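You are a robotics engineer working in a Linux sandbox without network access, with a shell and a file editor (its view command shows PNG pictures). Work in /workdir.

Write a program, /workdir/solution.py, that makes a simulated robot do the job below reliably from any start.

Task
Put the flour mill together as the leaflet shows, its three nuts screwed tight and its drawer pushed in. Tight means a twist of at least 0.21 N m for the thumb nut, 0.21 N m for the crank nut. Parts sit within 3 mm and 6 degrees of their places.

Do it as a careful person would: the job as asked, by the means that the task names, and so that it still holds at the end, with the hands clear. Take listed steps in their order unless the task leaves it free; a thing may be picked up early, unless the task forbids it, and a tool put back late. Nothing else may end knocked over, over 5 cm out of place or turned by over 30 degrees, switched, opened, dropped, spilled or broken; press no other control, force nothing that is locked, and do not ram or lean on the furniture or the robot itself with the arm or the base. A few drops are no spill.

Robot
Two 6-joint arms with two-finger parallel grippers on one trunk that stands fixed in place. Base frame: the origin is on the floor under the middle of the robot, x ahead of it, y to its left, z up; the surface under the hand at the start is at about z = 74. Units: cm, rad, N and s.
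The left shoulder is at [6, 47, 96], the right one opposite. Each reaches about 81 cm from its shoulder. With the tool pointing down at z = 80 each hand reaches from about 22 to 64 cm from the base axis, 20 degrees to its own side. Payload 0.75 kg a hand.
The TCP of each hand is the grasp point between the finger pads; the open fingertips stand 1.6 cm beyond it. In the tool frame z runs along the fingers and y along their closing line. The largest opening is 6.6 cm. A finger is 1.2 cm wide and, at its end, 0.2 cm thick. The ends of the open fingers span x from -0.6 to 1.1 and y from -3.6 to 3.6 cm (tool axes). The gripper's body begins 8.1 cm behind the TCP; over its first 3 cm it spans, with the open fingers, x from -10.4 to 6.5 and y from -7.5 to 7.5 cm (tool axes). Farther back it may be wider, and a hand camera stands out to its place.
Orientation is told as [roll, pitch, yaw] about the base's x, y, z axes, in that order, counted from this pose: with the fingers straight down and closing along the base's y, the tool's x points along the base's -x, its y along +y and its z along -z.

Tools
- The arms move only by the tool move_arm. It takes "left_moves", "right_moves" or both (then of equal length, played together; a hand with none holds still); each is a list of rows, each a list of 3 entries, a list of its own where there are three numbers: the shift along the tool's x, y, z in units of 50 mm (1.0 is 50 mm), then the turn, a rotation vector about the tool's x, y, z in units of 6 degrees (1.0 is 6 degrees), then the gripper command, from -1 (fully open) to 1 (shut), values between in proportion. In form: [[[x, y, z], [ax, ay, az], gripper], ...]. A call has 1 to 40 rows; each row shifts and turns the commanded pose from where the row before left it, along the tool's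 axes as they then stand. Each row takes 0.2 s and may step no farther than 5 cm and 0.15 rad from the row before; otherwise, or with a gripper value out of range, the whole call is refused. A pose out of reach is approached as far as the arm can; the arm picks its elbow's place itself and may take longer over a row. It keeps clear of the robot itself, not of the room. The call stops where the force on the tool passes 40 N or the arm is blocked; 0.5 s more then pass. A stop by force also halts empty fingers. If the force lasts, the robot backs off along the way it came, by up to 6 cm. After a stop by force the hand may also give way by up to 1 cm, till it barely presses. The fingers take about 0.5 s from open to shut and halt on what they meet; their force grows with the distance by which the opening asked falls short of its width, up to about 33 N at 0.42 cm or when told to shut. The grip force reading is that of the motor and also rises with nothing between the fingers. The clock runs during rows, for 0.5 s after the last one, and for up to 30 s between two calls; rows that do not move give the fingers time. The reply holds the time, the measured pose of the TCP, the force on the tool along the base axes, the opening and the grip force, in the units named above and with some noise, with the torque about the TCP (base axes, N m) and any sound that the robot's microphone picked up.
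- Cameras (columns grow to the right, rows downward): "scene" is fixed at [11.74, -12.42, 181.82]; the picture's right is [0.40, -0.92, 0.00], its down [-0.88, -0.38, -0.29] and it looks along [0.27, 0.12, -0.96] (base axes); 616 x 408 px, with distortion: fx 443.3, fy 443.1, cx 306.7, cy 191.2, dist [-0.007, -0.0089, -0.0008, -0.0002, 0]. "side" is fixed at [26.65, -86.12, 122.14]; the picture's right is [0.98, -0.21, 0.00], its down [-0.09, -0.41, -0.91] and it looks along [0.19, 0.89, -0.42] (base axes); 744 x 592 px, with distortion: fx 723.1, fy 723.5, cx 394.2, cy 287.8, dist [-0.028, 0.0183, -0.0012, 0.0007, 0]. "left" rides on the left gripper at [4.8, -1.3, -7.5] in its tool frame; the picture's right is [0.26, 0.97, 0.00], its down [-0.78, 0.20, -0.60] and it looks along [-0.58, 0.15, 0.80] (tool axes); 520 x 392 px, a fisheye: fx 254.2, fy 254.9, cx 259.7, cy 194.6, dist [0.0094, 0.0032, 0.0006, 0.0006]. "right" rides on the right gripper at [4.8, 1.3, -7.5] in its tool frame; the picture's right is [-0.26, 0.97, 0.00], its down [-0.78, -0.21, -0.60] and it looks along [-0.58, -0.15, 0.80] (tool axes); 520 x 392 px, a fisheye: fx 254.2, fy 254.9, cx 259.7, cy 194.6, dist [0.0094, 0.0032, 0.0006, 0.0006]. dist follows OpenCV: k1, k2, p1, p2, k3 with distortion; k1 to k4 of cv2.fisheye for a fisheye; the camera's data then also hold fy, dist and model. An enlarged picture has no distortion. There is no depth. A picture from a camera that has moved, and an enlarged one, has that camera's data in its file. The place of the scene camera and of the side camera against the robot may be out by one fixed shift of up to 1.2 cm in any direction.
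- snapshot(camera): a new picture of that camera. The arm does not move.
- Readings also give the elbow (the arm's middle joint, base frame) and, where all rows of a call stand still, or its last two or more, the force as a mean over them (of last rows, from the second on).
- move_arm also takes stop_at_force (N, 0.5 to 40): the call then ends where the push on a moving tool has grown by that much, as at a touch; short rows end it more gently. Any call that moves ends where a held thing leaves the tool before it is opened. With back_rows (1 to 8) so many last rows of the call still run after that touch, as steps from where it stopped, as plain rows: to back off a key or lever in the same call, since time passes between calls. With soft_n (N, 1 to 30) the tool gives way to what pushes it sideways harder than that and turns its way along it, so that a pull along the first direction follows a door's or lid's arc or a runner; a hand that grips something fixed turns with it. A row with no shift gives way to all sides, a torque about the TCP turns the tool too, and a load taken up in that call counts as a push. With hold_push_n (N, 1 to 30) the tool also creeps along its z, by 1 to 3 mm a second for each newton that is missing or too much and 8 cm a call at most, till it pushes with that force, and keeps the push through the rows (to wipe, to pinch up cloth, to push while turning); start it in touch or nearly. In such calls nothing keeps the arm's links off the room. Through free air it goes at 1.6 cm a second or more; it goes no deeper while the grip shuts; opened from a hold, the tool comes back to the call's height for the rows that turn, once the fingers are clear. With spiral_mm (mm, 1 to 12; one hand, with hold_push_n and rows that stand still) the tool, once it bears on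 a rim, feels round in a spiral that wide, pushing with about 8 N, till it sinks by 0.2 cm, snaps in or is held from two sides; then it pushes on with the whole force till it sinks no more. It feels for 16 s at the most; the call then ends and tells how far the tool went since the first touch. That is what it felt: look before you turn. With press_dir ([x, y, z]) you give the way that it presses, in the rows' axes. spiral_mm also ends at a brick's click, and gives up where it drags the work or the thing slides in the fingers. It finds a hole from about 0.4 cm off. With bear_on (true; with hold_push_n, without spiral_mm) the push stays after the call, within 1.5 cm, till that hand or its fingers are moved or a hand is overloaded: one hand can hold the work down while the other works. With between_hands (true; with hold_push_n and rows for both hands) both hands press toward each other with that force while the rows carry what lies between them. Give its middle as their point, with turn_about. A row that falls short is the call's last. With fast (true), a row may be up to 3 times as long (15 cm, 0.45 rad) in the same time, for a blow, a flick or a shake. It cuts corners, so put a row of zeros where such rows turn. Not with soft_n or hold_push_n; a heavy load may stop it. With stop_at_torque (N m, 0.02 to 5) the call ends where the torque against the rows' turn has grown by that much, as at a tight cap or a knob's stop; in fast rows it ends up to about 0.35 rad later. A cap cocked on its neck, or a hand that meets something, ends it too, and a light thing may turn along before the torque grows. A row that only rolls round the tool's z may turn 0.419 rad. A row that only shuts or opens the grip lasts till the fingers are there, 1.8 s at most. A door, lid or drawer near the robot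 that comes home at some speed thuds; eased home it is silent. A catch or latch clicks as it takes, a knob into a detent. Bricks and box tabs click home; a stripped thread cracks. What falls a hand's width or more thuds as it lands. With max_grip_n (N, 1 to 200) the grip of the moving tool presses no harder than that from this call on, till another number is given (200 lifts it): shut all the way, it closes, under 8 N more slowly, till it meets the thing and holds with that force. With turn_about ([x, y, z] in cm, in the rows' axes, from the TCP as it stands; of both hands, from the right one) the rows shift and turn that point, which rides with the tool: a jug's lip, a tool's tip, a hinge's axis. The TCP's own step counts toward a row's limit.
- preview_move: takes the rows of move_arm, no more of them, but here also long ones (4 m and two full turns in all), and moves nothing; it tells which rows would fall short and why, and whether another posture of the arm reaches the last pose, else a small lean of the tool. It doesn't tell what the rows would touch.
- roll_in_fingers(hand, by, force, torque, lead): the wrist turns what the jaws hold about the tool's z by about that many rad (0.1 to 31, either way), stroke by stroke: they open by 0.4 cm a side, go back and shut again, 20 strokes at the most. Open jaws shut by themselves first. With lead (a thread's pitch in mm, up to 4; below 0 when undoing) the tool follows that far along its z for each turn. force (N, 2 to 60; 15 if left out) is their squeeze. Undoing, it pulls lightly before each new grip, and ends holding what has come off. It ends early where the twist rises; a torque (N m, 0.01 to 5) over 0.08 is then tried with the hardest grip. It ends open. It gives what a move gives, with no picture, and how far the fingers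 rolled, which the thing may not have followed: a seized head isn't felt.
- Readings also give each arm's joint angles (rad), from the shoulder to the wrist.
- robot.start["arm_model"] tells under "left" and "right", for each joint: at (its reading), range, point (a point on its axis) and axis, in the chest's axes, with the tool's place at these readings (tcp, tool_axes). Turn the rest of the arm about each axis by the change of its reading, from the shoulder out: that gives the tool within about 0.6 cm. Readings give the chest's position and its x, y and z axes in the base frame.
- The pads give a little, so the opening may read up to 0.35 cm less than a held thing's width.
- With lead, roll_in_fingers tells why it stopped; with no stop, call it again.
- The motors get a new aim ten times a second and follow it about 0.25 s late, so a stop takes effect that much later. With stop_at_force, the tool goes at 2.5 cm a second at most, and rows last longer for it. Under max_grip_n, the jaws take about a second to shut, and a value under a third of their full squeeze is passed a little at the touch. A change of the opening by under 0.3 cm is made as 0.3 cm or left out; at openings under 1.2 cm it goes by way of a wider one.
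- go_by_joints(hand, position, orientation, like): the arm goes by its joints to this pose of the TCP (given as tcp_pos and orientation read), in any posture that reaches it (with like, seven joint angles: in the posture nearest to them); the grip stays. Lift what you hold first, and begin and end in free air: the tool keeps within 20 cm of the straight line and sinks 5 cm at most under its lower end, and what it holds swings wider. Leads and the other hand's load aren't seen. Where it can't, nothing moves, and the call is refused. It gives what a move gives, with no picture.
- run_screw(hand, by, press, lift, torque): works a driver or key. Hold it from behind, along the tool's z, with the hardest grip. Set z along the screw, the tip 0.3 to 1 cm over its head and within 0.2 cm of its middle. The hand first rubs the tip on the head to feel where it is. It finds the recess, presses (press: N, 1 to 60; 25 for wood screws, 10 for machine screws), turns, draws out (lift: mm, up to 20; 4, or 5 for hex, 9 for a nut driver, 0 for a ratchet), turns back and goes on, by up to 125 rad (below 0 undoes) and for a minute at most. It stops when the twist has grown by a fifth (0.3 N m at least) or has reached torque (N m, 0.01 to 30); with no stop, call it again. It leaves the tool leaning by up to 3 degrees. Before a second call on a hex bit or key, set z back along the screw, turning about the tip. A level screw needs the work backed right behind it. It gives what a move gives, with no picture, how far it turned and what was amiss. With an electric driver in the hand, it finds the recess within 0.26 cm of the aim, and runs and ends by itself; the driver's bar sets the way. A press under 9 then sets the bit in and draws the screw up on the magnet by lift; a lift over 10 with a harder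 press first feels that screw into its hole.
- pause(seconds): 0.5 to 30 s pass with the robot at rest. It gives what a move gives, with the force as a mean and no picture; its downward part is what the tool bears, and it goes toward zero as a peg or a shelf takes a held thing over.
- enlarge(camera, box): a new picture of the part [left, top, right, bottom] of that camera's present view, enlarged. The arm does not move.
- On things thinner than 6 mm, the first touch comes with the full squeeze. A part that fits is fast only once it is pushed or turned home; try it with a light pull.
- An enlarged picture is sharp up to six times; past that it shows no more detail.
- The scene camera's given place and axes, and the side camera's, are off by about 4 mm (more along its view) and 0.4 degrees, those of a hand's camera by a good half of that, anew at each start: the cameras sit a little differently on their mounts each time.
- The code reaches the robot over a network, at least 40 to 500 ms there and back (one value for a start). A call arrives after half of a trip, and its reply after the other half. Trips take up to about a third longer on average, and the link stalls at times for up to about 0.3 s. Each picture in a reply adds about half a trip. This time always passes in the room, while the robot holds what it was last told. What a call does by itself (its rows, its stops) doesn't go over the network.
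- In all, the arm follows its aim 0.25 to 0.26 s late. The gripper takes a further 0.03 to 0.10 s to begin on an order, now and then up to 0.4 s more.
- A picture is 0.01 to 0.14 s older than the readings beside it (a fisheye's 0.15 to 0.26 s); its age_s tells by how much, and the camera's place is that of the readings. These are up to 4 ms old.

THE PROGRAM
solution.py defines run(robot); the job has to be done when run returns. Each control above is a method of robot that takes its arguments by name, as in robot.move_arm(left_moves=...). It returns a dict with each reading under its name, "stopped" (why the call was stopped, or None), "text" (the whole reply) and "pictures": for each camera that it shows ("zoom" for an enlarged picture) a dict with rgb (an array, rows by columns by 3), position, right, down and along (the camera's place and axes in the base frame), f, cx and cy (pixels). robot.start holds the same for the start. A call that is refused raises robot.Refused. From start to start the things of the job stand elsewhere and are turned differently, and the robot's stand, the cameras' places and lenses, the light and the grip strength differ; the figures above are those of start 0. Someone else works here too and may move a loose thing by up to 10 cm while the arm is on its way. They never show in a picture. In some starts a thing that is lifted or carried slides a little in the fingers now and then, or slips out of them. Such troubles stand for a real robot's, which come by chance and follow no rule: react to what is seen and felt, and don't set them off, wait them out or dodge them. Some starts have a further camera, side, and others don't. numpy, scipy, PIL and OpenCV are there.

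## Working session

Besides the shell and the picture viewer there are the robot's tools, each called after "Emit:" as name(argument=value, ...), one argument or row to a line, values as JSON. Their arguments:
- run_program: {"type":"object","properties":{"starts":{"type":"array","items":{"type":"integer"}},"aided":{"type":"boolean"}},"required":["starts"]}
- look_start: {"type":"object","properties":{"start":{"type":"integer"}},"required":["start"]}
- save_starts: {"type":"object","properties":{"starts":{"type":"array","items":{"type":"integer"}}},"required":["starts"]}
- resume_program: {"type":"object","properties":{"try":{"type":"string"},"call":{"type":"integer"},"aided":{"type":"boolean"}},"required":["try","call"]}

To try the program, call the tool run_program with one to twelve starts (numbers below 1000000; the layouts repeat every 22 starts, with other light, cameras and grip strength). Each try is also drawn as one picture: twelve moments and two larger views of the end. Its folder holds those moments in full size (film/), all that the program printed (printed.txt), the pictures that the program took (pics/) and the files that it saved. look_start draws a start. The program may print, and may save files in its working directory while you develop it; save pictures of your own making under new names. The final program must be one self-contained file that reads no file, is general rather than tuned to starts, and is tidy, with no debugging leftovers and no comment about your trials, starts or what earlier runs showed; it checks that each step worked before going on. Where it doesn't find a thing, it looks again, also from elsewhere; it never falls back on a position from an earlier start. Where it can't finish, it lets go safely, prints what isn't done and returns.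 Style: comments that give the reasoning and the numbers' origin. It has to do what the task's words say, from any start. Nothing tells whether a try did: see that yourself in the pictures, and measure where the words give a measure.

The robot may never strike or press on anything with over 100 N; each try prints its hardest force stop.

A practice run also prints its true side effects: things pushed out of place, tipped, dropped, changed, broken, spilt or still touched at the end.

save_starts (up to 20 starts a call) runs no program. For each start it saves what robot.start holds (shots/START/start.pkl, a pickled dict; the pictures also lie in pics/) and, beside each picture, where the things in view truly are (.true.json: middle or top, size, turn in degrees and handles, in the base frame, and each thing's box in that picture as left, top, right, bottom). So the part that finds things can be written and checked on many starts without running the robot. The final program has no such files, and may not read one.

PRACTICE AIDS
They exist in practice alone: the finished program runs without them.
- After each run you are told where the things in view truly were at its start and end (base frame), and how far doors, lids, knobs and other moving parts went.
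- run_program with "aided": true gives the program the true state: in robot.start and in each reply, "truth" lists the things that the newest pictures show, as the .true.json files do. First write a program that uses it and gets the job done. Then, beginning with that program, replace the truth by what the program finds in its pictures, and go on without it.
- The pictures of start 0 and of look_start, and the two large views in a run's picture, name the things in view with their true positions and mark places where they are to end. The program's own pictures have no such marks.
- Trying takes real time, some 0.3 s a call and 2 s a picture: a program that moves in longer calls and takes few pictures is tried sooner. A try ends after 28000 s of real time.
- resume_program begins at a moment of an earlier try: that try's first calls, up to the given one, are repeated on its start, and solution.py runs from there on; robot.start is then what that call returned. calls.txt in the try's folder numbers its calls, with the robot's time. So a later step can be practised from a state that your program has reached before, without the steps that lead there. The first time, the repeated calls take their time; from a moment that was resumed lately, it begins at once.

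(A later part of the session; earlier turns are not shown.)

```bash
cd /workdir && cat dev/runsum.sh; for d in runs/059_*; do echo "=== $d"; grep -E '^!!|trying again|is tight|put together|Stopped|Traceback|Error|base move|stays where' $d/log.txt | cut -c1-170; done
```

```text
for d in runs/$1_start*; do echo "== $d"; grep -E '!!|base move|aside|front|redness|Stopped|put together|Error|Traceback|^calls|trying again' $d/log.txt | grep -v 'trying again' | cut -c1-110 | sed 's/^ *//; s/Not done: \([a-z ]*\).*/at \1/; s/  */ /g; s/\(redness [-0-9.]* [-0-9.na]\{1,5\}\)[0-9]* \([-0-9.na]\{1,5\}\)[0-9]*/\1 \2/' | tr '\n' ';'; echo; done
=== runs/059_start136
base move 3.2 1.0 [  50.53    5.49 -104.49] []
!! the hopper does not go on call 476 clock 634.7
hopper: the hopper does not go on; trying again
!! the hopper does not go on call 653 clock 854.8
hopper: the hopper does not go on; trying again
!! the bushing is not where it was call 757 clock 998.5
upper bushing: the bushing is not where it was; trying again
!! the left arm was stopped: stopped in row 5 (left hand): the held thing left the tool; the commanded pose is now the measured one call 993 clock 1374.8
!! the left arm was stopped: stopped in row 3 (left hand): the held thing left the tool; the commanded pose is now the measured one call 1002 clock 1388.4
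!! the left arm was stopped: stopped in row 5 (left hand): the held thing left the tool; the commanded pose is now the measured one call 1010 clock 1401.5
A thumb nut is tight: it stood a twist of 0.30 N m.
A thumb nut is tight: it stood a twist of 0.56 N m.
A crank nut is tight: it stood a twist of 0.53 N m.
!! the right arm was stopped: stopped in row 5 (right hand): the held thing left the tool; the commanded pose is now the measured one call 1607 clock 2380.5
drawer: the right arm was stopped: stopped in row 5 (right hand): the held thing left the tool; the commanded pose is now the measured one; trying again
The mill is put together.
=== runs/059_start137
base move 1.7 1.0 [ 45.75  -9.63 -76.59] []
A thumb nut is tight: it stood a twist of 0.48 N m.
A thumb nut is tight: it stood a twist of 0.53 N m.
!! the crank nut turns, but does not draw tight call 1249 clock 2193.1
crank nut: the crank nut turns, but does not draw tight; trying again
A crank nut is tight: it stood a twist of 0.43 N m.
The mill is put together.
=== runs/059_start139
!! the left arm was stopped: stopped in row 4 (left hand): the held thing left the tool; the commanded pose is now the measured one call 588 clock 845.5
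A thumb nut is tight: it stood a twist of 0.42 N m.
A thumb nut is tight: it stood a twist of 0.48 N m.
A crank nut is tight: it stood a twist of 0.53 N m.
The mill is put together.
=== runs/059_start142
base move 37.3 2.6 [42.82 -4.25 54.54] [42.62 -8.07 27.96] ['thumb nut']
base move 25.7 1.1 [45.   -6.8  21.73] []
base move 20.0 1.0 [46.18 -5.88 15.16] []
A thumb nut is tight: it stood a twist of 0.45 N m.
A thumb nut is tight: it stood a twist of 0.35 N m.
A crank nut is tight: it stood a twist of 0.38 N m.
The mill is put together.
=== runs/059_start143
base move 4.6 2.0 [ 49.04 -11.81 -66.91] [ 45.89  -9.64 -93.49] []
!! the left arm was stopped: stopped in row 5 (left hand): the arm was blocked; the commanded pose is now the measured one call 66 clock 123.5
base move 3.5 1.4 [ 49.77  -6.95 -84.79] ['thumb nut']
!! the spindle does not go on call 358 clock 468.8
spindle: the spindle does not go on; trying again
A thumb nut is tight: it stood a twist of 0.48 N m.
!! the right arm was stopped: stopped in row 6 (right hand): the held thing left the tool; the commanded pose is now the measured one call 1176 clock 1565.0
second thumb nut: the right arm was stopped: stopped in row 6 (right hand): the held thing left the tool; the commanded pose is now the measured one; trying again
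A thumb nut is tight: it stood a twist of 0.65 N m.
!! the crank nut binds above its seat call 1663 clock 2301.6
crank nut: the crank nut binds above its seat; trying again
A crank nut is tight: it stood a twist of 0.62 N m.
The mill is put together.
=== runs/059_start144
base move 10.6 1.3 [ 55.01   2.36 -66.82] []
A thumb nut is tight: it stood a twist of 0.40 N m.
A thumb nut is tight: it stood a twist of 0.41 N m.
!! the crank nut is not where it was call 1053 clock 1588.0
crank nut: the crank nut is not where it was; trying again
A crank nut is tight: it stood a twist of 0.28 N m.
!! the drawer does not go home call 1453 clock 2180.1
drawer: the drawer does not go home; trying again
!! the drawer does not go home call 1478 clock 2208.1
drawer: the drawer does not go home; trying again
!! the drawer does not go home call 1500 clock 2233.3
drawer: the drawer does not go home; trying again
!! the drawer does not go home call 1523 clock 2260.0
drawer: the drawer does not go home; trying again
!! the drawer does not go home call 1547 clock 2287.4
drawer: the drawer does not go home; trying again
!! the drawer does not go home call 1570 clock 2313.8
drawer: the drawer does not go home; trying again
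!! the drawer does not go home call 1593 clock 2339.6
drawer: the drawer does not go home; trying again
!! the drawer does not go home call 1615 clock 2364.7
Stopped: the drawer does not go home. Not done: drawer.
=== runs/059_start146
A thumb nut is tight: it stood a twist of 0.45 N m.
A thumb nut is tight: it stood a twist of 0.53 N m.
A crank nut is tight: it stood a twist of 0.44 N m.
!! the drawer does not go home call 1238 clock 1944.9
drawer: the drawer does not go home; trying again
!! the drawer does not go home call 1262 clock 1971.4
drawer: the drawer does not go home; trying again
The mill is put together.
=== runs/059_start148
base move 6.5 2.8 [ 48.32 -12.56 -66.53] [ 45.15 -10.41 -93.11] ['thumb nut']
base move 4.5 1.5 [ 44.84 -10.52 -95.77] ['thumb nut']
A thumb nut is tight: it stood a twist of 0.64 N m.
A thumb nut is tight: it stood a twist of 0.59 N m.
!! the crank nut binds above its seat call 1309 clock 2136.1
crank nut: the crank nut binds above its seat; trying again
A crank nut is tight: it stood a twist of 0.60 N m.
The mill is put together.
=== runs/059_start149
A thumb nut is tight: it stood a twist of 0.41 N m.
A thumb nut is tight: it stood a twist of 0.48 N m.
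A crank nut is tight: it stood a twist of 0.75 N m.
The mill is put together.
=== runs/059_start152
base move 1.2 1.0 [  53.09    1.68 -103.7 ] []
A thumb nut is tight: it stood a twist of 0.45 N m.
A thumb nut is tight: it stood a twist of 0.50 N m.
A crank nut is tight: it stood a twist of 0.41 N m.
The mill is put together.
=== runs/059_start153
A thumb nut is tight: it stood a twist of 0.63 N m.
A thumb nut is tight: it stood a twist of 0.45 N m.
A crank nut is tight: it stood a twist of 0.42 N m.
The mill is put together.
=== runs/059_start156
A thumb nut is tight: it stood a twist of 0.38 N m.
A thumb nut is tight: it stood a twist of 0.44 N m.
A crank nut is tight: it stood a twist of 0.57 N m.
The mill is put together.
```

```bash
cd /workdir && cat src/85_nuts.py src/87_crank.py; grep -n "def push_drawer" -A42 src/88_base.py src/87_crank.py src/85_nuts.py | cut -d- -f3- | head -60
```

```text
# ---------------------------------------------------------------------------
# Nuts. The hand cannot stand upright over the mill, which is too far away for
# that; so it stays tilted and swings about the thread's axis, stroke by stroke.
# ---------------------------------------------------------------------------

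SWING_STEP = 7.5 * DEG
PITCH = 0.1          # of an M6 thread
Swing = collections.namedtuple("Swing", "merit hold first last")


def best_swing(world, arm, nut, without=(), also=()):
    """The best clockwise stroke, of 45 to 135 degrees, on a nut that sits on its thread; or None."""
    space, n = Space(world, arm, (nut, *without), also), round(2 * math.pi / SWING_STEP)
    axis = world.base.pose @ flat(*nut.local[:3, 3])
    swings = []
    for hold in KINDS[nut.kind].holds:
        eases = [ease(space, [raised(spun(axis, k * SWING_STEP) @ hold.hand, by) for by in (0, -0.3)], hold.opening)
                 for k in range(n)]
        for first, length in itertools.product(range(n), range(6, 19)):
            run = [eases[(first - k) % n] for k in range(length + 1)]
            if None not in run:
                swings.append(Swing(2 * math.log(length) + 0.5 * (min(run) + np.mean(run)) - hold.toll,
                                    hold, first * SWING_STEP, (first - length) * SWING_STEP))
    return max(swings, key=lambda swing: swing.merit, default=None)


class Spanner:
    """A hand at work on a nut whose seat is a pose in the base's axes."""

    def __init__(self, world, arm, nut, seat, swing):
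        self.world, self.arm, self.nut, self.seat, self.hold = world, arm, nut, seat, swing.hold
        # The twist is read about every 33 degrees, so that it is not always at the same spot of the nut's eight sides.
        self.marks = np.linspace(swing.first, swing.last, round((swing.first - swing.last) / (33 * DEG)) + 1)
        self.angle = swing.first
        self.most = 0.0       # the greatest twist felt

    @property
    def height(self):
        return self.nut.local[2, 3] - self.seat[2, 3]

    def hand_at(self, angle, by=0.0):
        return self.world.base.pose @ flat(*self.seat[:2, 3], self.nut.local[2, 3] + by, angle) @ self.hold.hand

    def swing(self, goal, by=0.0):
        """Returns the moment about the vertical (N m) at the end. Briskly, because a grip that slips creeps."""
        angles = np.linspace(self.angle, goal, int(abs(goal - self.angle) / 0.13) + 2)[1:]
        self.angle = goal
        self.arm.follow([self.arm.need(self.hand_at(angle, by)) for angle in angles], self.arm.opening > 0)
        return self.arm.reply[self.arm.side + "_moment"][2]

    def look(self):
        """The mill creeps over the table under the side loads of the strokes, and the spindle leans in its bushings.

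        Where a picture shows the nut poorly, the next grip tells whether it is there.
        """
        world, nut = self.world, self.nut
        world.base.loosen(sigmas((0.04, 0.04, 0), (0, 0, 0.3)))
        nut.loosen(sigmas((0, 0, 0.04), 0))
        world.belief.forget(nut.index[5:], [10 * DEG])
        picture = world.close_up(self.arm.side, nut, border=2.0)
        world.see(picture, world.base, PUSHED)
        return world.see(picture, nut, (sigmas((0.01, 0.01, 0.3), 0.1), sigmas((0.12, 0.12, 0.1), (0.5, 0.5, 15))))

    def turn(self, mark):
        """With the nut gripped, go on to the mark; returns the moment there."""
        sunk = min(PITCH * (self.angle - mark) / (2 * math.pi), max(self.height, 0))
        self.nut.local = flat(*self.nut.local[:3, 3] - sunk * UP, mark)
        return self.swing(mark, -0.15)     # bearing down a little starts the thread

    def stroke(self, idle, near):
        """Grip and turn once. Near the seat, add up the signs that the nut is tight; 1 is enough.

        A moment is read to about 0.1 N m, so it takes one of 0.45, or two of 0.33, or three of 0.29.
        The crank nut needs twice as many, for its twist rises slowly against the soft arm that holds the crank.
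        A nut that stands fast may also work its way out of the fingers.
        """
        arm, nut = self.arm, self.nut
        weight = 2 if nut.kind == "crank nut" else 4
        close_in(arm, self.hand_at(self.angle), 0.15)
        shut_on(arm, nut, self.hold.width)
        for mark, bias in list(zip(self.marks[1:], idle))[0 if near else -1:]:
            try:
                moment = self.turn(mark) - bias
            except Trouble:
                if not near or arm.gap > 1.0:     # anything but the nut's slipping out
                    raise
                nut.tightness += 0.25
                return
            self.most = max(self.most, moment)
            nut.tightness += weight * max(0.0, moment - 0.2)
            note('   stroke', 'h %.2f gap %.2f twist %.2f tight %.2f' % (self.height, arm.gap, moment, nut.tightness))
            if nut.tightness >= 1:
                return


def screw_down(world, arm, nut, seat, swing):
    """Run the nut down and tighten it, till the fingers feel well over the 0.21 N m that are asked for."""
    spanner = Spanner(world, arm, nut, seat, swing)
    marks = spanner.marks
    arm.grip(swing.hold.opening)
    travel(world, arm, backed(spanner.hand_at(marks[0]), 3.0))
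    survey(world, arm)
    if not (spanner.look() or spanner.look()):
        nut.known = False
        raise Trouble(f"the {nut.kind} is not seen on its thread")
    arm.follow(arm.line(spanner.hand_at(marks[0]), 0.6))
    # The joints' own friction shows in the moment; a stroke with open fingers tells how much of it.
    idle = [spanner.swing(mark) for mark in marks[1:]]
    note('   swing', arm.side, marks / DEG, 'idle', np.array(idle))
    turned, start = 0.0, spanner.height
    for count in itertools.count():
        spanner.swing(marks[0])
        near = spanner.height < 0.15
        if near or count % 2 == 0:
            spanner.look()
        if turned > (start - max(spanner.height, 0)) / PITCH * 2 * math.pi + 6 * math.pi:
            raise Trouble(f"the {nut.kind} turns, but does not draw tight")
        turned += marks[0] - marks[-1]
        spanner.stroke(idle, near)
        if nut.tightness >= 1:
            break
        arm.grip(swing.hold.opening)
    withdraw(arm, swing.hold.opening)
    spanner.look()
    if spanner.height > 0.25:
        nut.tightness = 0.0
        raise Trouble(f"the {nut.kind} binds above its seat")
    print(f"A {nut.kind} is tight: it stood a twist of {spanner.most:.2f} N m.")


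def tighten_thumb_nut(world, nut, seat):
    swings = [(best_swing(world, arm, nut, (world.other(arm),)), arm) for arm in world.arms]
    swing, arm = max(swings, key=lambda pair: pair[0].merit if pair[0] else -np.inf)
    if not swing:
        raise Trouble("no hand can turn the thumb nut")
    park(world, world.other(arm))
    screw_down(world, arm, nut, seat, swing)
# ---------------------------------------------------------------------------
# The crank by its knob, and the drawer's last push
# ---------------------------------------------------------------------------

KNOB_HOLDS = pinches((CRANK_ARM, 0, 4.0), 2.6, (35, 42, 25, 52, 62))


def arc(first, last, step=SWING_STEP):
    return np.linspace(first, last, int(abs(last - first) / step) + 2)


def crank_at(world, angle):
    return world.base.pose @ flat(0, 0, CRANK_FOOT, angle)


def knob_strokes(world, arm, crank, goal):
    """For each hold on the knob, how far it takes the crank toward the goal: (merit, hold, angles)."""
    space, now = Space(world, arm, without=(crank, world.other(arm))), yaw_of(crank.local)
    short = wrap(goal - now)
    for hold, whole in itertools.product(KNOB_HOLDS, (short, short - math.copysign(2 * math.pi, short))):
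        start = crank_at(world, now) @ hold.hand
        eases, angles = [ease(space, [start, backed(start, HOVER)], hold.opening)], [now]
        if eases[0] is None:
            continue
        for angle in arc(now, now + whole)[1:]:
            T = crank_at(world, angle) @ hold.hand
            eases.append(ease(space, [T, backed(T, 3.0)], hold.opening))
            if eases[-1] is None or eases[-1] < -2.5:
                break
            angles.append(angle)
        left = abs(now + whole - angles[-1])
        if len(angles) > 1:
            yield min(eases[:len(angles)]) - hold.toll - 2 * left - 3 * (left > 0.01), hold, angles


def grip_knob(world, arm, crank, hold):
    park(world, world.other(arm))
    reach_for(world, arm, crank, hold)
    shut_on(arm, crank, hold.width)


def seat_crank(world, crank, angle, doubt):
    """Till its nut is tight, the crank droops by up to 4 degrees on the square."""
    crank.reset(world.base, flat(0, 0, CRANK_FOOT, angle), sigmas(0.05, (1.0, 3.0, doubt)))


def lead_crank(world, arm, crank, hand, first, last):
    """The burr drags and the arm is soft, so the hand is led on by as much as it stays behind."""
    angles = arc(first, last, 0.1)[1:]
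    for _ in range(3):
        arm.follow([arm.need(crank_at(world, angle) @ hand) for angle in angles], free=False)
        x, y, _ = apply(inverse(world.base.pose) @ arm.pose @ inverse(hand), (CRANK_ARM, 0, 4.0))
        behind = wrap(last - math.atan2(y, x))
        note('      behind', behind / DEG)
        if abs(behind) < 1.0 * DEG:
            break
        angles = angles[-1] + np.clip(behind, -0.1, 0.1) * np.array([0.5, 0.9])
    arm.relax()
    world.base.loosen(PUSHED[0] / 3)
    seat_crank(world, crank, last - behind, 2)


def turn_crank(world, crank, goal, within):
    """Swing the crank to this angle in the base's axes; the hand turns with it, so that nothing slips."""
    for _ in range(6):
        if abs(wrap(goal - yaw_of(crank.local))) < within:
            return
        strokes = [(stroke, arm) for arm in world.arms for stroke in knob_strokes(world, arm, crank, goal)]
        if not strokes:
            break
        (_, hold, angles), arm = max(strokes, key=lambda pair: pair[0][0])
        note('   crank', arm.side, round(angles[0] / DEG), round(angles[-1] / DEG))
        grip_knob(world, arm, crank, hold)
        lead_crank(world, arm, crank, hold.hand, angles[0] + wrap(yaw_of(crank.local) - angles[0]), angles[-1])
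        withdraw(arm, hold.opening)
        survey(world, arm)
        confirm(world, arm, crank)
    raise Trouble("the crank cannot be turned to its place")


def holding_plans(world, nut, holder):
    """How this hand can hold the knob while the other turns the nut: (merit, holder, the crank's angle, hold)."""
    crank, = world.all("crank")
    # The crank lies along the bridge, toward the holder; best where it is also to end.
    angle = 0.0 if apply(inverse(world.base.pose), holder.shoulder)[0] > 0 else math.pi
    arm = world.other(holder)
    space = Space(world, holder, (crank, arm))
    for hold in KNOB_HOLDS:
        # The soft arm gives way by about 2 cm under the nut's twist.
        poses = [crank_at(world, angle - give) @ hold.hand for give in (0, 2 / CRANK_ARM)]
        worth = ease(space, poses + [backed(poses[0], HOVER)], hold.opening)
        if worth is not None and worth > -1.5:
            clouds = [body_cloud(holder, holder.need(T), hold.width) for T in poses]
            swing = best_swing(world, arm, nut, (crank, holder), clouds + [apply(crank_at(world, angle), crank.cloud)])
            if swing:
                yield swing.merit + worth - hold.toll - 0.3 * angle, holder, angle, hold


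def tighten_crank_nut(world, nut, seat):
    """The spindle would turn with the nut, so the other hand holds the crank meanwhile."""
    crank, = world.all("crank")
    plans = [plan for holder in world.arms for plan in holding_plans(world, nut, holder)]
    if not plans:
        raise Trouble("no hand can hold the crank while the other turns its nut")
    _, holder, angle, hold = max(plans, key=lambda plan: plan[0])
    turn_crank(world, crank, angle, 12 * DEG)     # the rest is done in the holding grip
    grip_knob(world, holder, crank, hold)
    try:
        lead_crank(world, holder, crank, hold.hand, angle + wrap(yaw_of(crank.local) - angle), angle)
        arm, given = world.other(holder), holder.need(crank_at(world, angle - 2 / CRANK_ARM) @ hold.hand)
        swing = best_swing(world, arm, nut, also=[body_cloud(holder, given, hold.width)])
        if not swing:
            raise Trouble("there is no room to turn the crank nut")
        screw_down(world, arm, nut, seat, swing)
        park(world, arm)
    finally:
        withdraw(holder, hold.opening)
        seat_crank(world, crank, yaw_of(crank.local), 6)
    confirm(world, holder, crank)


def push_drawer(world, drawer, seat):
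    """Push the drawer home, with a fingertip on its front at either side of the knob."""
    plans = []
    for arm, tilt in itertools.product(world.arms, (42, 35, 48)):
        R = tool_axes(math.pi / 2, tilt * DEG)
        hand = pose((0, -3.81, 2.5) - R @ (FINGER[-1][1], 0, TIP), R)
        poses = [drawer.pose @ shifted(hand, (0, -1.0, 0)), world.base.pose @ seat @ shifted(hand, (0, -0.5, 0))]
        worth = ease(Space(world, arm, without=(drawer, world.other(arm))), poses, 4.0)
        if worth is not None:
            plans.append((worth - 0.1 * norm(arm.pose[:3, 3] - poses[0][:3, 3]), arm, hand))
    if not plans:
        raise Trouble("no hand can push the drawer")
    _, arm, hand = max(plans, key=lambda plan: plan[0])
    park(world, world.other(arm))
    reach_for(world, arm, drawer, Hold(shifted(hand, (0, -1.0, 0)), 2.5, 0.0))
    inward = world.base.pose[:3, 1]
    for push in (2.0, 5.0, 9.0):     # the mill itself slides at about 15 N
        home = world.base.pose @ seat @ hand
        arm.follow(arm.line(shifted(home, 0.2 * inward), 0.35), False, push * inward, PAD)
        arm.follow(arm.line(shifted(home, -2.0 * inward), 0.6), free=False)
        drawer.reset(world.base, seat, sigmas((0.08, 0.1, 0.02), 0.3))
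        picture = world.close_up(arm.side, drawer, border=2.0)
        world.see(picture, world.base, PUSHED[:1])
        seen = world.see(picture, drawer, (sigmas((0.1, 0.4, 0.02), 1), sigmas((0.1, 1.5, 0.05), 1)))
        note('   drawer', push, seen, drawer.local[:3, 3] - seat[:3, 3])
        if seen and drawer.local[1, 3] > seat[1, 3] - 0.2:
            return
    raise Trouble("the drawer does not go home")
src/87_crank.py:122:def push_drawer(world, drawer, seat):
    """Push the drawer home, with a fingertip on its front at either side of the knob."""
    plans = []
    for arm, tilt in itertools.product(world.arms, (42, 35, 48)):
        R = tool_axes(math.pi / 2, tilt * DEG)
        hand = pose((0, -3.81, 2.5) - R @ (FINGER[-1][1], 0, TIP), R)
        poses = [drawer.pose @ shifted(hand, (0, -1.0, 0)), world.base.pose @ seat @ shifted(hand, (0, -0.5, 0))]
        worth = ease(Space(world, arm, without=(drawer, world.other(arm))), poses, 4.0)
        if worth is not None:
            plans.append((worth - 0.1 * norm(arm.pose[:3, 3] - poses[0][:3, 3]), arm, hand))
    if not plans:
        raise Trouble("no hand can push the drawer")
    _, arm, hand = max(plans, key=lambda plan: plan[0])
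    park(world, world.other(arm))
    reach_for(world, arm, drawer, Hold(shifted(hand, (0, -1.0, 0)), 2.5, 0.0))
    inward = world.base.pose[:3, 1]
    for push in (2.0, 5.0, 9.0):     # the mill itself slides at about 15 N
        home = world.base.pose @ seat @ hand
        arm.follow(arm.line(shifted(home, 0.2 * inward), 0.35), False, push * inward, PAD)
        arm.follow(arm.line(shifted(home, -2.0 * inward), 0.6), free=False)
        drawer.reset(world.base, seat, sigmas((0.08, 0.1, 0.02), 0.3))
        picture = world.close_up(arm.side, drawer, border=2.0)
        world.see(picture, world.base, PUSHED[:1])
        seen = world.see(picture, drawer, (sigmas((0.1, 0.4, 0.02), 1), sigmas((0.1, 1.5, 0.05), 1)))
        note('   drawer', push, seen, drawer.local[:3, 3] - seat[:3, 3])
        if seen and drawer.local[1, 3] > seat[1, 3] - 0.2:
            return
    raise Trouble("the drawer does not go home")
```

```bash
cd /workdir && for k in 144 146; do echo == $k; grep -v 'route\|saved' runs/059_start$k/log.txt | awk '/##### drawer/{p=1} p' | awk '/  seat /{q=1} q' | head -75 | cut -c1-150; done
```

```text
== 144
   seat [0.   0.07 4.09] [ 0.13 -0.12 -0.17]
   fit 1431 mill      ri f 467 sup 0.64 odd 0.8 n  394 d [ 0.  -0.1  0.2  0.1 -0.   0.1] 0.08s
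   fit 1431 drawer    ri f 467 sup 0.54 odd 2.8 n  630 d [ 0.9  0.4 -3.3  0.8 -0.3 -0. ] 0.06s
   check drawer 0.09 -0.06 4.04 0.9 0
   fit 1435 mill      ri f 254 sup 0.52 odd 0.8 n  428 d [ 0.4 -0.2  0.1  0.1 -0.  -0. ] 0.10s
   fit 1436 mill      ri f 708 sup 0.69 odd 2.6 n  327 d [-0.4  0.9  0.2  0.2  0.   0.1] 0.06s
   fit 1436 drawer    ri f 708 sup 0.50 odd 2.7 n  537 d [ 0.5 -0.2 -0.6  0.1  0.2 -0. ] 0.08s
   fit 1439 mill      ri f 684 sup 0.76 odd 1.1 n  287 d [-0.3  0.2  0.   0.1 -0.   0. ] 0.09s
   fit 1439 drawer    ri f 684 sup 0.51 odd 1.3 n  456 d [ 0.2 -0.1  0.  -0.1 -0.  -0. ] 0.03s
   fit 1445 mill      ri f 453 sup 0.59 odd 1.6 n  328 d [ 0.4  0.1  0.2  0.1 -0.2  0. ] 0.10s
   fit 1445 drawer    ri f 453 sup 0.29 odd 2.5 n  378 d [-0.2  0.8 -0.5  0.1  0.3  0.1] 0.04s
   drawer 2.0 False [0. 0. 0.]
   fit 1449 mill      ri f 453 sup 0.57 odd 0.8 n  331 d [ 0.2  0.1  0.1  0.1 -0.1  0. ] 0.10s
   fit 1449 drawer    ri f 453 sup 0.31 odd 2.5 n  381 d [ 0.6  0.8 -0.4  0.1  0.3  0.2] 0.03s
   drawer 5.0 False [0. 0. 0.]
   fit 1453 mill      ri f 458 sup 0.57 odd 4.1 n  330 d [ 0.2  1.9  0.4  0.1 -0.1  0.1] 0.13s
   fit 1453 drawer    ri f 458 sup 0.28 odd 2.9 n  377 d [ 0.6  0.9 -0.5  0.   0.3  0.2] 0.05s
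   drawer 9.0 False [0. 0. 0.]
!! the drawer does not go home call 1453 clock 2180.1
drawer: the drawer does not go home; trying again
   fit 1458 mill      ri f 254 sup 0.54 odd 1.1 n  409 d [ 0.3  0.1  0.1  0.1  0.  -0.1] 0.12s
   fit 1459 mill      ri f 708 sup 0.49 odd 3.7 n  342 d [-0.6 -0.5 -0.2  0.   0.1  0.4] 0.09s
   fit 1459 drawer    ri f 708 sup 0.57 odd 1.5 n  332 d [ 0.8 -0.2  0.1 -0.   0.1 -0.3] 0.09s
   fit 1462 mill      ri f 684 sup 0.52 odd 1.6 n  337 d [-0.3 -0.5 -0.   0.1  0.   0. ] 0.14s
   fit 1462 mill      ri f 684 sup 0.59 odd 2.4 n  343 d [-0.3  1.4 -0.4  0.2 -0.  -0.5] 0.10s
   fit 1462 drawer    ri f 684 sup 0.36 odd 6.1 n  378 d [ 0.6 -1.3  0.6 -0.1  0.   0.4] 0.05s
   fit 1462 drawer    ri f 684 sup 0.44 odd 2.6 n  386 d [ 0.6 -1.6 -2.3 -2.4  0.1  0.5] 0.09s
   fit 1470 mill      ri f 455 sup 0.57 odd 2.4 n  324 d [ 0.6 -1.   0.5  0.  -0.1  0.1] 0.11s
   fit 1470 drawer    ri f 455 sup 0.30 odd 2.5 n  382 d [ 0.9  0.8 -0.4  0.1  0.3  0.2] 0.04s
   drawer 2.0 False [0. 0. 0.]
   fit 1474 mill      ri f 460 sup 0.59 odd 1.0 n  328 d [ 0.1 -0.1  0.1  0.  -0.1  0.1] 0.12s
   fit 1474 drawer    ri f 460 sup 0.29 odd 2.6 n  381 d [ 0.7  0.9 -0.4  0.1  0.3  0.2] 0.05s
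   drawer 5.0 False [0. 0. 0.]
   fit 1478 mill      ri f 458 sup 0.58 odd 3.0 n  325 d [ 0.1  1.4  0.3  0.  -0.1  0.1] 0.13s
   fit 1478 drawer    ri f 458 sup 0.31 odd 2.9 n  372 d [ 1.1  1.3 -0.4  0.1  0.3  0.3] 0.04s
   drawer 9.0 False [0. 0. 0.]
!! the drawer does not go home call 1478 clock 2208.1
drawer: the drawer does not go home; trying again
   fit 1482 mill      ri f 254 sup 0.51 odd 1.4 n  416 d [ 0.4  0.4 -0.1  0.1  0.1 -0. ] 0.12s
   fit 1483 mill      ri f 712 sup 0.52 odd 3.5 n  346 d [-0.5 -0.9 -0.1 -0.2  0.   0.1] 0.08s
   fit 1483 drawer    ri f 712 sup 0.55 odd 1.5 n  331 d [1.  0.3 0.  0.1 0.1 0.1] 0.08s
   fit 1483 drawer    ri f 712 sup 0.60 odd 1.5 n  400 d [ 0.8 -0.7 -1.3 -1.6  0.3  0.3] 0.05s
   fit 1486 mill      ri f 688 sup 0.54 odd 1.4 n  341 d [-0.1 -0.4  0.1  0.1  0.  -0. ] 0.12s
   fit 1486 drawer    ri f 688 sup 0.38 odd 3.7 n  380 d [ 0.1 -0.1  0.2 -0.1 -0.1  0. ] 0.05s
   fit 1486 drawer    ri f 688 sup 0.44 odd 2.7 n  314 d [ 0.1 -0.2 -2.9 -2.7  0.1  0.1] 0.07s
   fit 1492 mill      ri f 456 sup 0.58 odd 2.1 n  324 d [ 0.4  0.9  0.3  0.1 -0.2  0.1] 0.12s
   fit 1492 drawer    ri f 456 sup 0.32 odd 2.8 n  373 d [ 1.   1.1 -0.4  0.1  0.3  0.2] 0.04s
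   drawer 2.0 False [0. 0. 0.]
   fit 1496 mill      ri f 453 sup 0.58 odd 1.2 n  331 d [ 0.2  0.4 -0.2  0.  -0.1  0.1] 0.13s
   fit 1496 drawer    ri f 453 sup 0.33 odd 2.8 n  386 d [ 0.8  1.  -0.4  0.1  0.3  0.3] 0.05s
   drawer 5.0 False [0. 0. 0.]
   fit 1500 mill      ri f 454 sup 0.60 odd 1.2 n  327 d [ 0.1  0.5  0.2  0.  -0.1  0.1] 0.15s
   fit 1500 drawer    ri f 454 sup 0.25 odd 2.1 n  380 d [ 0.6  0.7 -0.3  0.2  0.3  0. ] 0.05s
   drawer 9.0 False [0. 0. 0.]
!! the drawer does not go home call 1500 clock 2233.3
drawer: the drawer does not go home; trying again
   fit 1505 mill      ri f 254 sup 0.53 odd 1.1 n  405 d [ 0.3  0.2  0.   0.1  0.  -0.1] 0.14s
   fit 1506 mill      ri f 719 sup 0.49 odd 3.8 n  345 d [-0.5 -0.8 -0.2 -0.1  0.1  0.1] 0.09s
   fit 1506 drawer    ri f 719 sup 0.57 odd 1.4 n  329 d [1.  0.1 0.  0.1 0.2 0. ] 0.09s
   fit 1509 mill      ri f 678 sup 0.52 odd 2.1 n  341 d [-0.2 -0.7  0.1  0.1  0.  -0. ] 0.13s
   fit 1509 drawer    ri f 678 sup 0.42 odd 4.2 n  378 d [ 0.1  0.   0.2 -0.2 -0.1  0. ] 0.05s
   fit 1515 mill      ri f 452 sup 0.60 odd 1.8 n  324 d [ 0.4  0.8  0.1  0.1 -0.1  0. ] 0.12s
   fit 1515 drawer    ri f 452 sup 0.29 odd 2.7 n  383 d [ 0.7  0.9 -0.4  0.1  0.3  0.2] 0.05s
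   drawer 2.0 False [0. 0. 0.]
   fit 1519 mill      ri f 448 sup 0.59 odd 1.0 n  320 d [ 0.2  0.3  0.2  0.1 -0.1  0. ] 0.13s
   fit 1519 drawer    ri f 448 sup 0.29 odd 2.6 n  378 d [ 0.6  0.7 -0.4  0.   0.4  0.2] 0.05s
   drawer 5.0 False [0. 0. 0.]
   fit 1523 mill      ri f 451 sup 0.57 odd 4.2 n  325 d [ 0.1  2.1  0.1  0.  -0.1  0.1] 0.12s
   fit 1523 drawer    ri f 451 sup 0.31 odd 3.2 n  360 d [ 1.2  1.5 -0.4  0.2  0.3  0.2] 0.05s
   drawer 9.0 False [0. 0. 0.]
!! the drawer does not go home call 1523 clock 2260.0
drawer: the drawer does not go home; trying again
   fit 1528 mill      ri f 254 sup 0.52 odd 1.2 n  413 d [ 0.1  0.5  0.1  0.1  0.  -0. ] 0.12s
   fit 1529 mill      ri f 711 sup 0.53 odd 2.7 n  346 d [-0.4 -0.6  0.  -0.2  0.   0.1] 0.08s
   fit 1529 drawer    ri f 711 sup 0.55 odd 1.7 n  330 d [ 1.   0.5 -0.   0.1  0.2  0.2] 0.09s
== 146
   seat [ 0.09 -0.08  4.14] [-0.31 -0.3   0.08]
   fit 1216 mill      ri f 452 sup 0.68 odd 1.4 n  387 d [ 0.1  0.1 -0.2  0.   0.1 -0.1] 0.10s
   fit 1216 drawer    ri f 452 sup 0.53 odd 1.4 n  639 d [-0.7 -0.2 -1.4  1.1 -0.1  0. ] 0.06s
   check drawer 0.03 -0.01 4.17 0.8 0
   fit 1220 mill      ri f 254 sup 0.55 odd 0.5 n  431 d [-0.  -0.2 -0.1  0.  -0.  -0. ] 0.10s
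   fit 1221 mill      ri f 687 sup 0.69 odd 1.4 n  341 d [-0.3  0.3  0.  -0.   0.1 -0. ] 0.07s
   fit 1221 drawer    ri f 687 sup 0.55 odd 1.9 n  540 d [ 0.4  0.5 -0.4 -0.1 -0.   0.1] 0.09s
   fit 1224 mill      ri f 654 sup 0.78 odd 1.4 n  278 d [ 0.1  0.1  0.6  0.  -0.  -0. ] 0.09s
   fit 1224 drawer    ri f 654 sup 0.62 odd 1.5 n  457 d [-0.1  0.4 -0.2  0.  -0.   0. ] 0.04s
   fit 1230 mill      ri f 427 sup 0.64 odd 0.9 n  326 d [ 0.4 -0.1  0.1  0.   0.   0. ] 0.10s
   fit 1230 drawer    ri f 427 sup 0.36 odd 2.4 n  386 d [-0.4 -2.2 -0.  -0.2  0.1 -0.1] 0.03s
   drawer 2.0 False [0. 0. 0.]
   fit 1234 mill      ri f 435 sup 0.64 odd 0.8 n  330 d [ 0.2 -0.1 -0.   0.   0.   0. ] 0.10s
   fit 1234 drawer    ri f 435 sup 0.36 odd 2.1 n  385 d [ 0.2 -2.1  0.  -0.1  0.  -0.1] 0.03s
   drawer 5.0 False [0. 0. 0.]
   fit 1238 mill      ri f 426 sup 0.60 odd 4.4 n  324 d [ 0.2  1.5  0.2  0.  -0.1  0.1] 0.10s
   fit 1238 mill      ri f 426 sup 0.65 odd 0.8 n  323 d [0.  2.2 0.  0.  0.  0.7] 0.09s
   fit 1238 drawer    ri f 426 sup 0.31 odd 2.1 n  387 d [ 0.4 -2.1  0.  -0.1  0.1 -0.1] 0.03s
   fit 1238 drawer    ri f 426 sup 0.36 odd 1.6 n  385 d [ 0.6 -2.2 -0.1 -0.3  0.  -0.2] 0.05s
   drawer 9.0 False [0. 0. 0.]
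!! the drawer does not go home call 1238 clock 1944.9
drawer: the drawer does not go home; trying again
   fit 1243 mill      ri f 254 sup 0.52 odd 0.7 n  417 d [ 0.2  0.   0.2  0.  -0.  -0.1] 0.10s
   fit 1244 mill      ri f 691 sup 0.66 odd 2.7 n  345 d [-0.1 -0.4 -0.3 -0.   0.   0. ] 0.07s
   fit 1244 drawer    ri f 691 sup 0.55 odd 0.8 n  330 d [ 0.4 -0.2  0.1  0.   0.1 -0. ] 0.06s
   fit 1247 mill      ri f 652 sup 0.66 odd 0.9 n  348 d [-0.2  0.1  0.2  0.   0.   0.1] 0.11s
   fit 1247 drawer    ri f 652 sup 0.32 odd 2.5 n  377 d [-0.1  0.2 -0.3 -0.1  0.1  0.1] 0.04s
   fit 1247 drawer    ri f 652 sup 0.47 odd 2.5 n  380 d [-0.1 -0.5 -2.6 -2.4  0.1  0. ] 0.06s
   fit 1254 mill      ri f 428 sup 0.62 odd 0.8 n  326 d [ 0.3  0.2  0.   0.   0.  -0. ] 0.10s
   fit 1254 drawer    ri f 428 sup 0.37 odd 2.5 n  388 d [-0.5 -2.2 -0.  -0.3  0.  -0.2] 0.03s
   drawer 2.0 True [-0.05 -0.22 -0.  ]
   fit 1258 mill      ri f 437 sup 0.65 odd 0.6 n  327 d [-0.2  0.1  0.1  0.   0.   0. ] 0.10s
   fit 1258 drawer    ri f 437 sup 0.35 odd 2.3 n  389 d [-0.4 -2.1 -0.  -0.2  0.1 -0.1] 0.04s
   drawer 5.0 False [0. 0. 0.]
   fit 1262 mill      ri f 435 sup 0.52 odd 3.3 n  319 d [ 0.3  1.2  0.1 -0.   0.  -0.1] 0.11s
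   fit 1262 mill      ri f 435 sup 0.71 odd 1.1 n  314 d [ 0.3  3.  -0.2 -0.   0.   1. ] 0.09s
   fit 1262 drawer    ri f 435 sup 0.36 odd 2.3 n  385 d [-0.5 -2.1 -0.  -0.2  0.  -0.1] 0.03s
   drawer 9.0 True [-0.04 -0.2  -0.  ]
!! the drawer does not go home call 1262 clock 1971.4
drawer: the drawer does not go home; trying again
   fit 1267 mill      ri f 254 sup 0.54 odd 0.7 n  405 d [ 0.1  0.1  0.   0.1 -0.  -0.1] 0.10s
   fit 1268 mill      ri f 687 sup 0.66 odd 1.9 n  349 d [-0.1 -0.2 -0.2 -0.   0.   0. ] 0.07s
   fit 1268 drawer    ri f 687 sup 0.51 odd 6.4 n  402 d [ 0.7  0.7 -0.2 -0.5 -0.1 -0.1] 0.07s
   fit 1268 drawer    ri f 687 sup 0.60 odd 1.4 n  401 d [ 0.5  0.8 -1.1 -1.5  0.2  0.4] 0.05s
   fit 1271 mill      ri f 656 sup 0.63 odd 1.9 n  349 d [-0.2  0.3  0.6  0.   0.   0.1] 0.11s
   fit 1271 drawer    ri f 656 sup 0.39 odd 2.8 n  379 d [ 0.1  0.2 -0.6 -0.4 -0.  -0.2] 0.04s
   fit 1277 mill      ri f 432 sup 0.65 odd 0.7 n  320 d [ 0.1 -0.  -0.2  0.   0.   0. ] 0.10s
   fit 1277 drawer    ri f 432 sup 0.33 odd 2.2 n  387 d [-0.1 -2.2  0.1 -0.1  0.1 -0. ] 0.04s
   drawer 2.0 False [0. 0. 0.]
   fit 1281 mill      ri f 436 sup 0.67 odd 0.7 n  329 d [0.2 0.1 0.1 0.  0.  0. ] 0.10s
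   fit 1281 drawer    ri f 436 sup 0.35 odd 2.2 n  388 d [-0.1 -2.1  0.1 -0.   0.1 -0. ] 0.04s
   drawer 5.0 False [0. 0. 0.]
   fit 1285 mill      ri f 434 sup 0.64 odd 3.6 n  327 d [ 0.1  1.2  0.2  0.  -0.1  0.1] 0.10s
   fit 1285 drawer    ri f 434 sup 0.37 odd 2.1 n  386 d [-0.5 -1.8 -0.1 -0.3 -0.  -0. ] 0.04s
   drawer 9.0 True [-0.04 -0.17 -0.01]
   crank right 179 324
   fit 1289 mill      ri f 254 sup 0.43 odd 1.4 n  494 d [ 0.1  0.9 -0.5 -0.   0.1  0. ] 0.12s
   fit 1290 mill      ri f 414 sup 0.47 odd 1.7 n  493 d [-0.2 -0.8  0.4 -0.2 -0.  -0. ] 0.11s
   fit 1290 crank     ri f 414 sup 0.59 odd 4.5 n  462 d [ 0.1 -0.3  0.3  0.1 -0.2 -0.1] 0.04s
   fit 1290 crank     ri f 414 sup 0.65 odd 1.1 n  459 d [-0.1 -1.2 -0.4 -0.3 -0.2 -0.4] 0.08s
   fit 1293 mill      ri f 360 sup 0.44 odd 1.2 n  457 d [-0.1 -0.6  0.  -0.   0.  -0. ] 0.14s
   fit 1293 crank     ri f 360 sup 0.66 odd 0.5 n  452 d [-0.   0.   0.   0.  -0.   0.1] 0.04s
      behind 0.1079293450312257
   fit 1305 mill      ri f 254 sup 0.52 odd 1.6 n  437 d [-0.3  2.2 -0.1  0.1  0.   0.9] 0.13s
   fit 1306 mill      ri f 398 sup 0.52 odd 1.4 n  388 d [-0.  -0.3  0.2 -0.   0.1  0. ] 0.11s
   fit 1306 crank     ri f 398 sup 0.59 odd 1.9 n  459 d [ 0.6 -0.   0.8 -0.4  1.  -0.8] 0.06s
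   crank right -37 0
   fit 1310 mill      ri f 254 sup 0.44 odd 1.0 n  418 d [-0.1  1.3  0.   0.1  0.  -0.1] 0.13s
   fit 1311 mill      ri f 724 sup 0.51 odd 2.6 n  390 d [-0.3 -0.4  0.6 -0.1  0.  -0.1] 0.10s
   fit 1311 crank     ri f 724 sup 0.49 odd 2.0 n  300 d [ 0.3 -0.2  0.1 -0.1 -0.1  0.4] 0.07s
   fit 1314 mill      ri f 747 sup 0.52 odd 1.2 n  293 d [ 0.2  0.2  0.4  0.   0.  -0. ] 0.13s
   fit 1314 crank     ri f 747 sup 0.51 odd 1.4 n  270 d [ 0.1 -0.  -0.   0.   0.   0. ] 0.04s
      behind -0.03677300275141985
   fit 1326 mill      ri f 254 sup 0.42 odd 0.8 n  317 d [ 0.2  0.9 -0.2  0.  -0.  -0.7] 0.13s
   fit 1327 mill      ri f 776 sup 0.52 odd 4.3 n  266 d [-0.3 -0.7  0.6 -0.   0.2  0.6] 0.11s
```

```bash
cd /workdir && for d in runs/05[69]_*; do echo $d $(grep -B1 '^   drawer' $d/log.txt | grep -v '^--' | head -4 | sed 's/   fit [0-9]* drawer *\(..\) f *[0-9]* sup \([0-9.]*\) odd \([0-9.]*\) n *[0-9]* d/\1 \2 \3/' | tr -s ' ' | tr '\n' ' ' | cut -c1-200); done; python3 dev/ovm.py 059_start144 1445 1459 1462 1470; cp pics/m.png pics/m1.png; grep -n "def drawer_mesh" -A16 src/40_shapes.py;  grep -n "def base_mesh" -A22 src/40_shapes.py
```

```text
runs/056_start110 le 0.40 2.2 [-0.3 0.1 -0.4 0. 0.1 -0.2] 0.04s drawer 2.0 True [-0.02 0.01 -0.04]
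runs/056_start111 ri 0.54 5.8 [ 0.1 -2.7 0.8 -1.2 -0.1 -0.1] 0.04s drawer 2.0 True [ 0.01 -0.24 0.07] ri 0.46 2.3 [ 0.1 0.6 -0.4 0.3 0. 0.1] 0.04s drawer 5.0 True [ 0.01 0.06 -0.04]
runs/056_start113 ri 0.49 2.6 [-0.5 1.2 0.4 0.3 0.1 0.1] 0.05s drawer 2.0 True [-0.05 0.12 0.04]
runs/056_start116 ri 0.41 2.0 [ 0.6 0. -0.4 0.1 0.1 0.2] 0.04s drawer 2.0 True [ 0.06 -0. -0.03]
runs/056_start118 ri 0.43 1.7 [-0.2 -1.6 -0. 0.1 -0. -0. ] 0.04s drawer 2.0 True [-0.02 -0.16 -0.01]
runs/056_start119 ri 0.42 1.9 [-0.1 0.4 -0.4 0.1 -0.1 -0.1] 0.05s drawer 2.0 True [-0.02 0.03 -0.03]
runs/056_start122
runs/056_start123 ri 0.41 2.3 [ 0.1 0.5 -0.5 0.1 0.1 0.1] 0.05s drawer 2.0 True [ 0.01 0.04 -0.04]
runs/056_start124
runs/056_start125 ri 0.38 1.9 [-0.4 0.5 -0.3 0.3 0.1 -0.1] 0.03s drawer 2.0 True [-0.04 0.04 -0.03]
runs/056_start128 ri 0.45 2.6 [-1. 0.5 -0.5 0.2 -0. 0. ] 0.04s drawer 2.0 True [-0.1 0.04 -0.04]
runs/056_start129 ri 0.42 2.4 [ 0.2 -0.2 -0.5 -0.2 0.2 0.2] 0.04s drawer 2.0 True [ 0.02 -0.02 -0.04]
runs/059_start136 le 0.45 2.3 [ 0.4 0.6 -0.4 0. -0.2 0. ] 0.04s drawer 2.0 True [ 0.04 0.05 -0.04]
runs/059_start137 ri 0.51 2.4 [ 0.7 -3.5 0.3 -0.3 0.1 -0. ] 0.05s drawer 2.0 True [0. 0.12 0.01]
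runs/059_start139 le 0.38 1.7 [ 0.5 0. -0.3 0. -0. -0. ] 0.04s drawer 2.0 True [ 0.05 -0. -0.03]
runs/059_start142 ri 0.50 2.2 [-0. 0.1 -0.9 -0.6 0.3 1.5] 0.06s drawer 2.0 True [-0. 0.01 -0.09]
runs/059_start143 ri 0.55 2.8 [-0.3 -2.6 0.1 0.2 0.1 0. ] 0.04s drawer 2.0 True [-0.03 -0.26 0.01] ri 0.54 3.2 [-0.3 -3.2 0.1 -0.1 0.1 0. ] 0.05s drawer 5.0 True [-0.03 -0.31 0.01]
runs/059_start144 ri 0.29 2.5 [-0.2 0.8 -0.5 0.1 0.3 0.1] 0.04s drawer 2.0 False [0. 0. 0.] ri 0.31 2.5 [ 0.6 0.8 -0.4 0.1 0.3 0.2] 0.03s drawer 5.0 False [0. 0. 0.]
runs/059_start146 ri 0.36 2.4 [-0.4 -2.2 -0. -0.2 0.1 -0.1] 0.03s drawer 2.0 False [0. 0. 0.] ri 0.36 2.1 [ 0.2 -2.1 0. -0.1 0. -0.1] 0.03s drawer 5.0 False [0. 0. 0.]
runs/059_start148 ri 0.46 2.3 [ 0.1 0.5 -0.5 -0. 0.1 0.1] 0.03s drawer 2.0 True [ 0.01 0.04 -0.04]
runs/059_start149 ri 0.39 1.7 [-0.1 0.2 -0.3 0.1 0.2 0.1] 0.04s drawer 2.0 True [-0.01 0.01 -0.03]
runs/059_start152 ri 0.44 2.4 [-1. -2. 0. 0.1 0. -0.2] 0.05s drawer 2.0 True [-0.1 -0.2 -0. ]
runs/059_start153 ri 0.58 2.1 [-0.5 1.5 0.2 0.3 0.1 0.1] 0.04s drawer 2.0 True [-0.05 0.14 0.02]
runs/059_start156 ri 0.42 2.3 [-1.9 1. -0.5 0.4 0.3 1.3] 0.04s drawer 2.0 True [-0.19 0.09 -0.04]
94:def drawer_mesh():
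95-    """The knob points along -y; the origin is under the middle of the whole length."""
96-    outer, inner = rectangle(5.8, 9.09, y=1.505), rectangle(4.86, 8.62, y=1.27)
97-    mesh = Mesh().loft([at_height(*level) for level in
98-                        ((0 * outer, 0), (outer, 0), (outer, 4.19), (inner, 4.19), (inner, 0.49), (0 * inner, 0.49))])
99-    mesh.prism(rectangle(6.8, 0.77, y=-3.425), 0, 4.4)
100-    return mesh.lathe([(0.48, 0), (0.48, 0.9), (1.0, 1.17), (1.0, 2.22), (0, 2.22)], n=24,
101-                      place=pose((0, -3.81, 2.4), rot((math.pi / 2, 0, 0))))
102-
103-
104-def board_mesh():
105-    return Mesh().prism(rectangle(25, 22, 0.4), 0, 2.0, bevel=0.1, creases=False)
106-
107-
108-def leaflet_mesh():
109-    """An A3 sheet that faces -y and leans back on its stand."""
110-    return Mesh().prism(rectangle(42, 29.7), 0, 0.1, place=pose((0, 0, 13.65), rot((60 * DEG, 0, 0))))
10:def base_mesh():
11-    """The studs stand on the x axis; the drawer's opening faces -y."""
12-    mesh = Mesh().prism(rectangle(17, 12.4, 0.4), 0, 1.2, bevel=0.12, creases=False)
13-    mesh.prism(rectangle(15, 11.2, 0.4), 5.8, PLATE_TOP)
14-    mesh.prism(rectangle(6.1, 0.8, y=4.8), 1.2, 5.8, edges=False)
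15-    for side in (-1, 1):
16-        mesh.prism(rectangle(3.96, 10.4, x=side * 5.02), 1.2, 5.8)
17-        mesh.lathe([(0.3, PLATE_TOP), (0.3, STUD_TOP - 0.2), (0.17, STUD_TOP), (0, STUD_TOP)],
18-                   side * STUD_X, n=20, creases=False)
19-        mesh.mark(rectangle(1.75, 0.6, y=side * 1.78), PLATE_TOP)
20-    return mesh.mark(circle(0.83), PLATE_TOP)
21-
22-
23-def bushing_mesh():
24-    return Mesh().lathe([(0.53, 0), (0.745, 0), (0.8, 0.055), (0.8, 1.05), (1.3, 1.05), (1.3, 1.82),
25-                         (1.22, 1.9), (0.61, 1.9), (0.53, 1.82), (0.53, 0)])
26-
27-
28-def spindle_mesh():
29-    mesh = Mesh().lathe([(0, 0), (0.4, 0), (0.5, 0.1), (0.5, 1.8), (1.0, 1.8), (1.0, 2.37), (0, 2.37)], n=24)
30-    mesh.prism(rectangle(1.1, 1.1), 2.37, 4.8)
31-    mesh.lathe([(0.495, 4.8), (0.495, 12.6), (0, 12.6)], n=24)
32-    mesh.prism(rectangle(0.62, 0.62), 12.6, 14.37)
```

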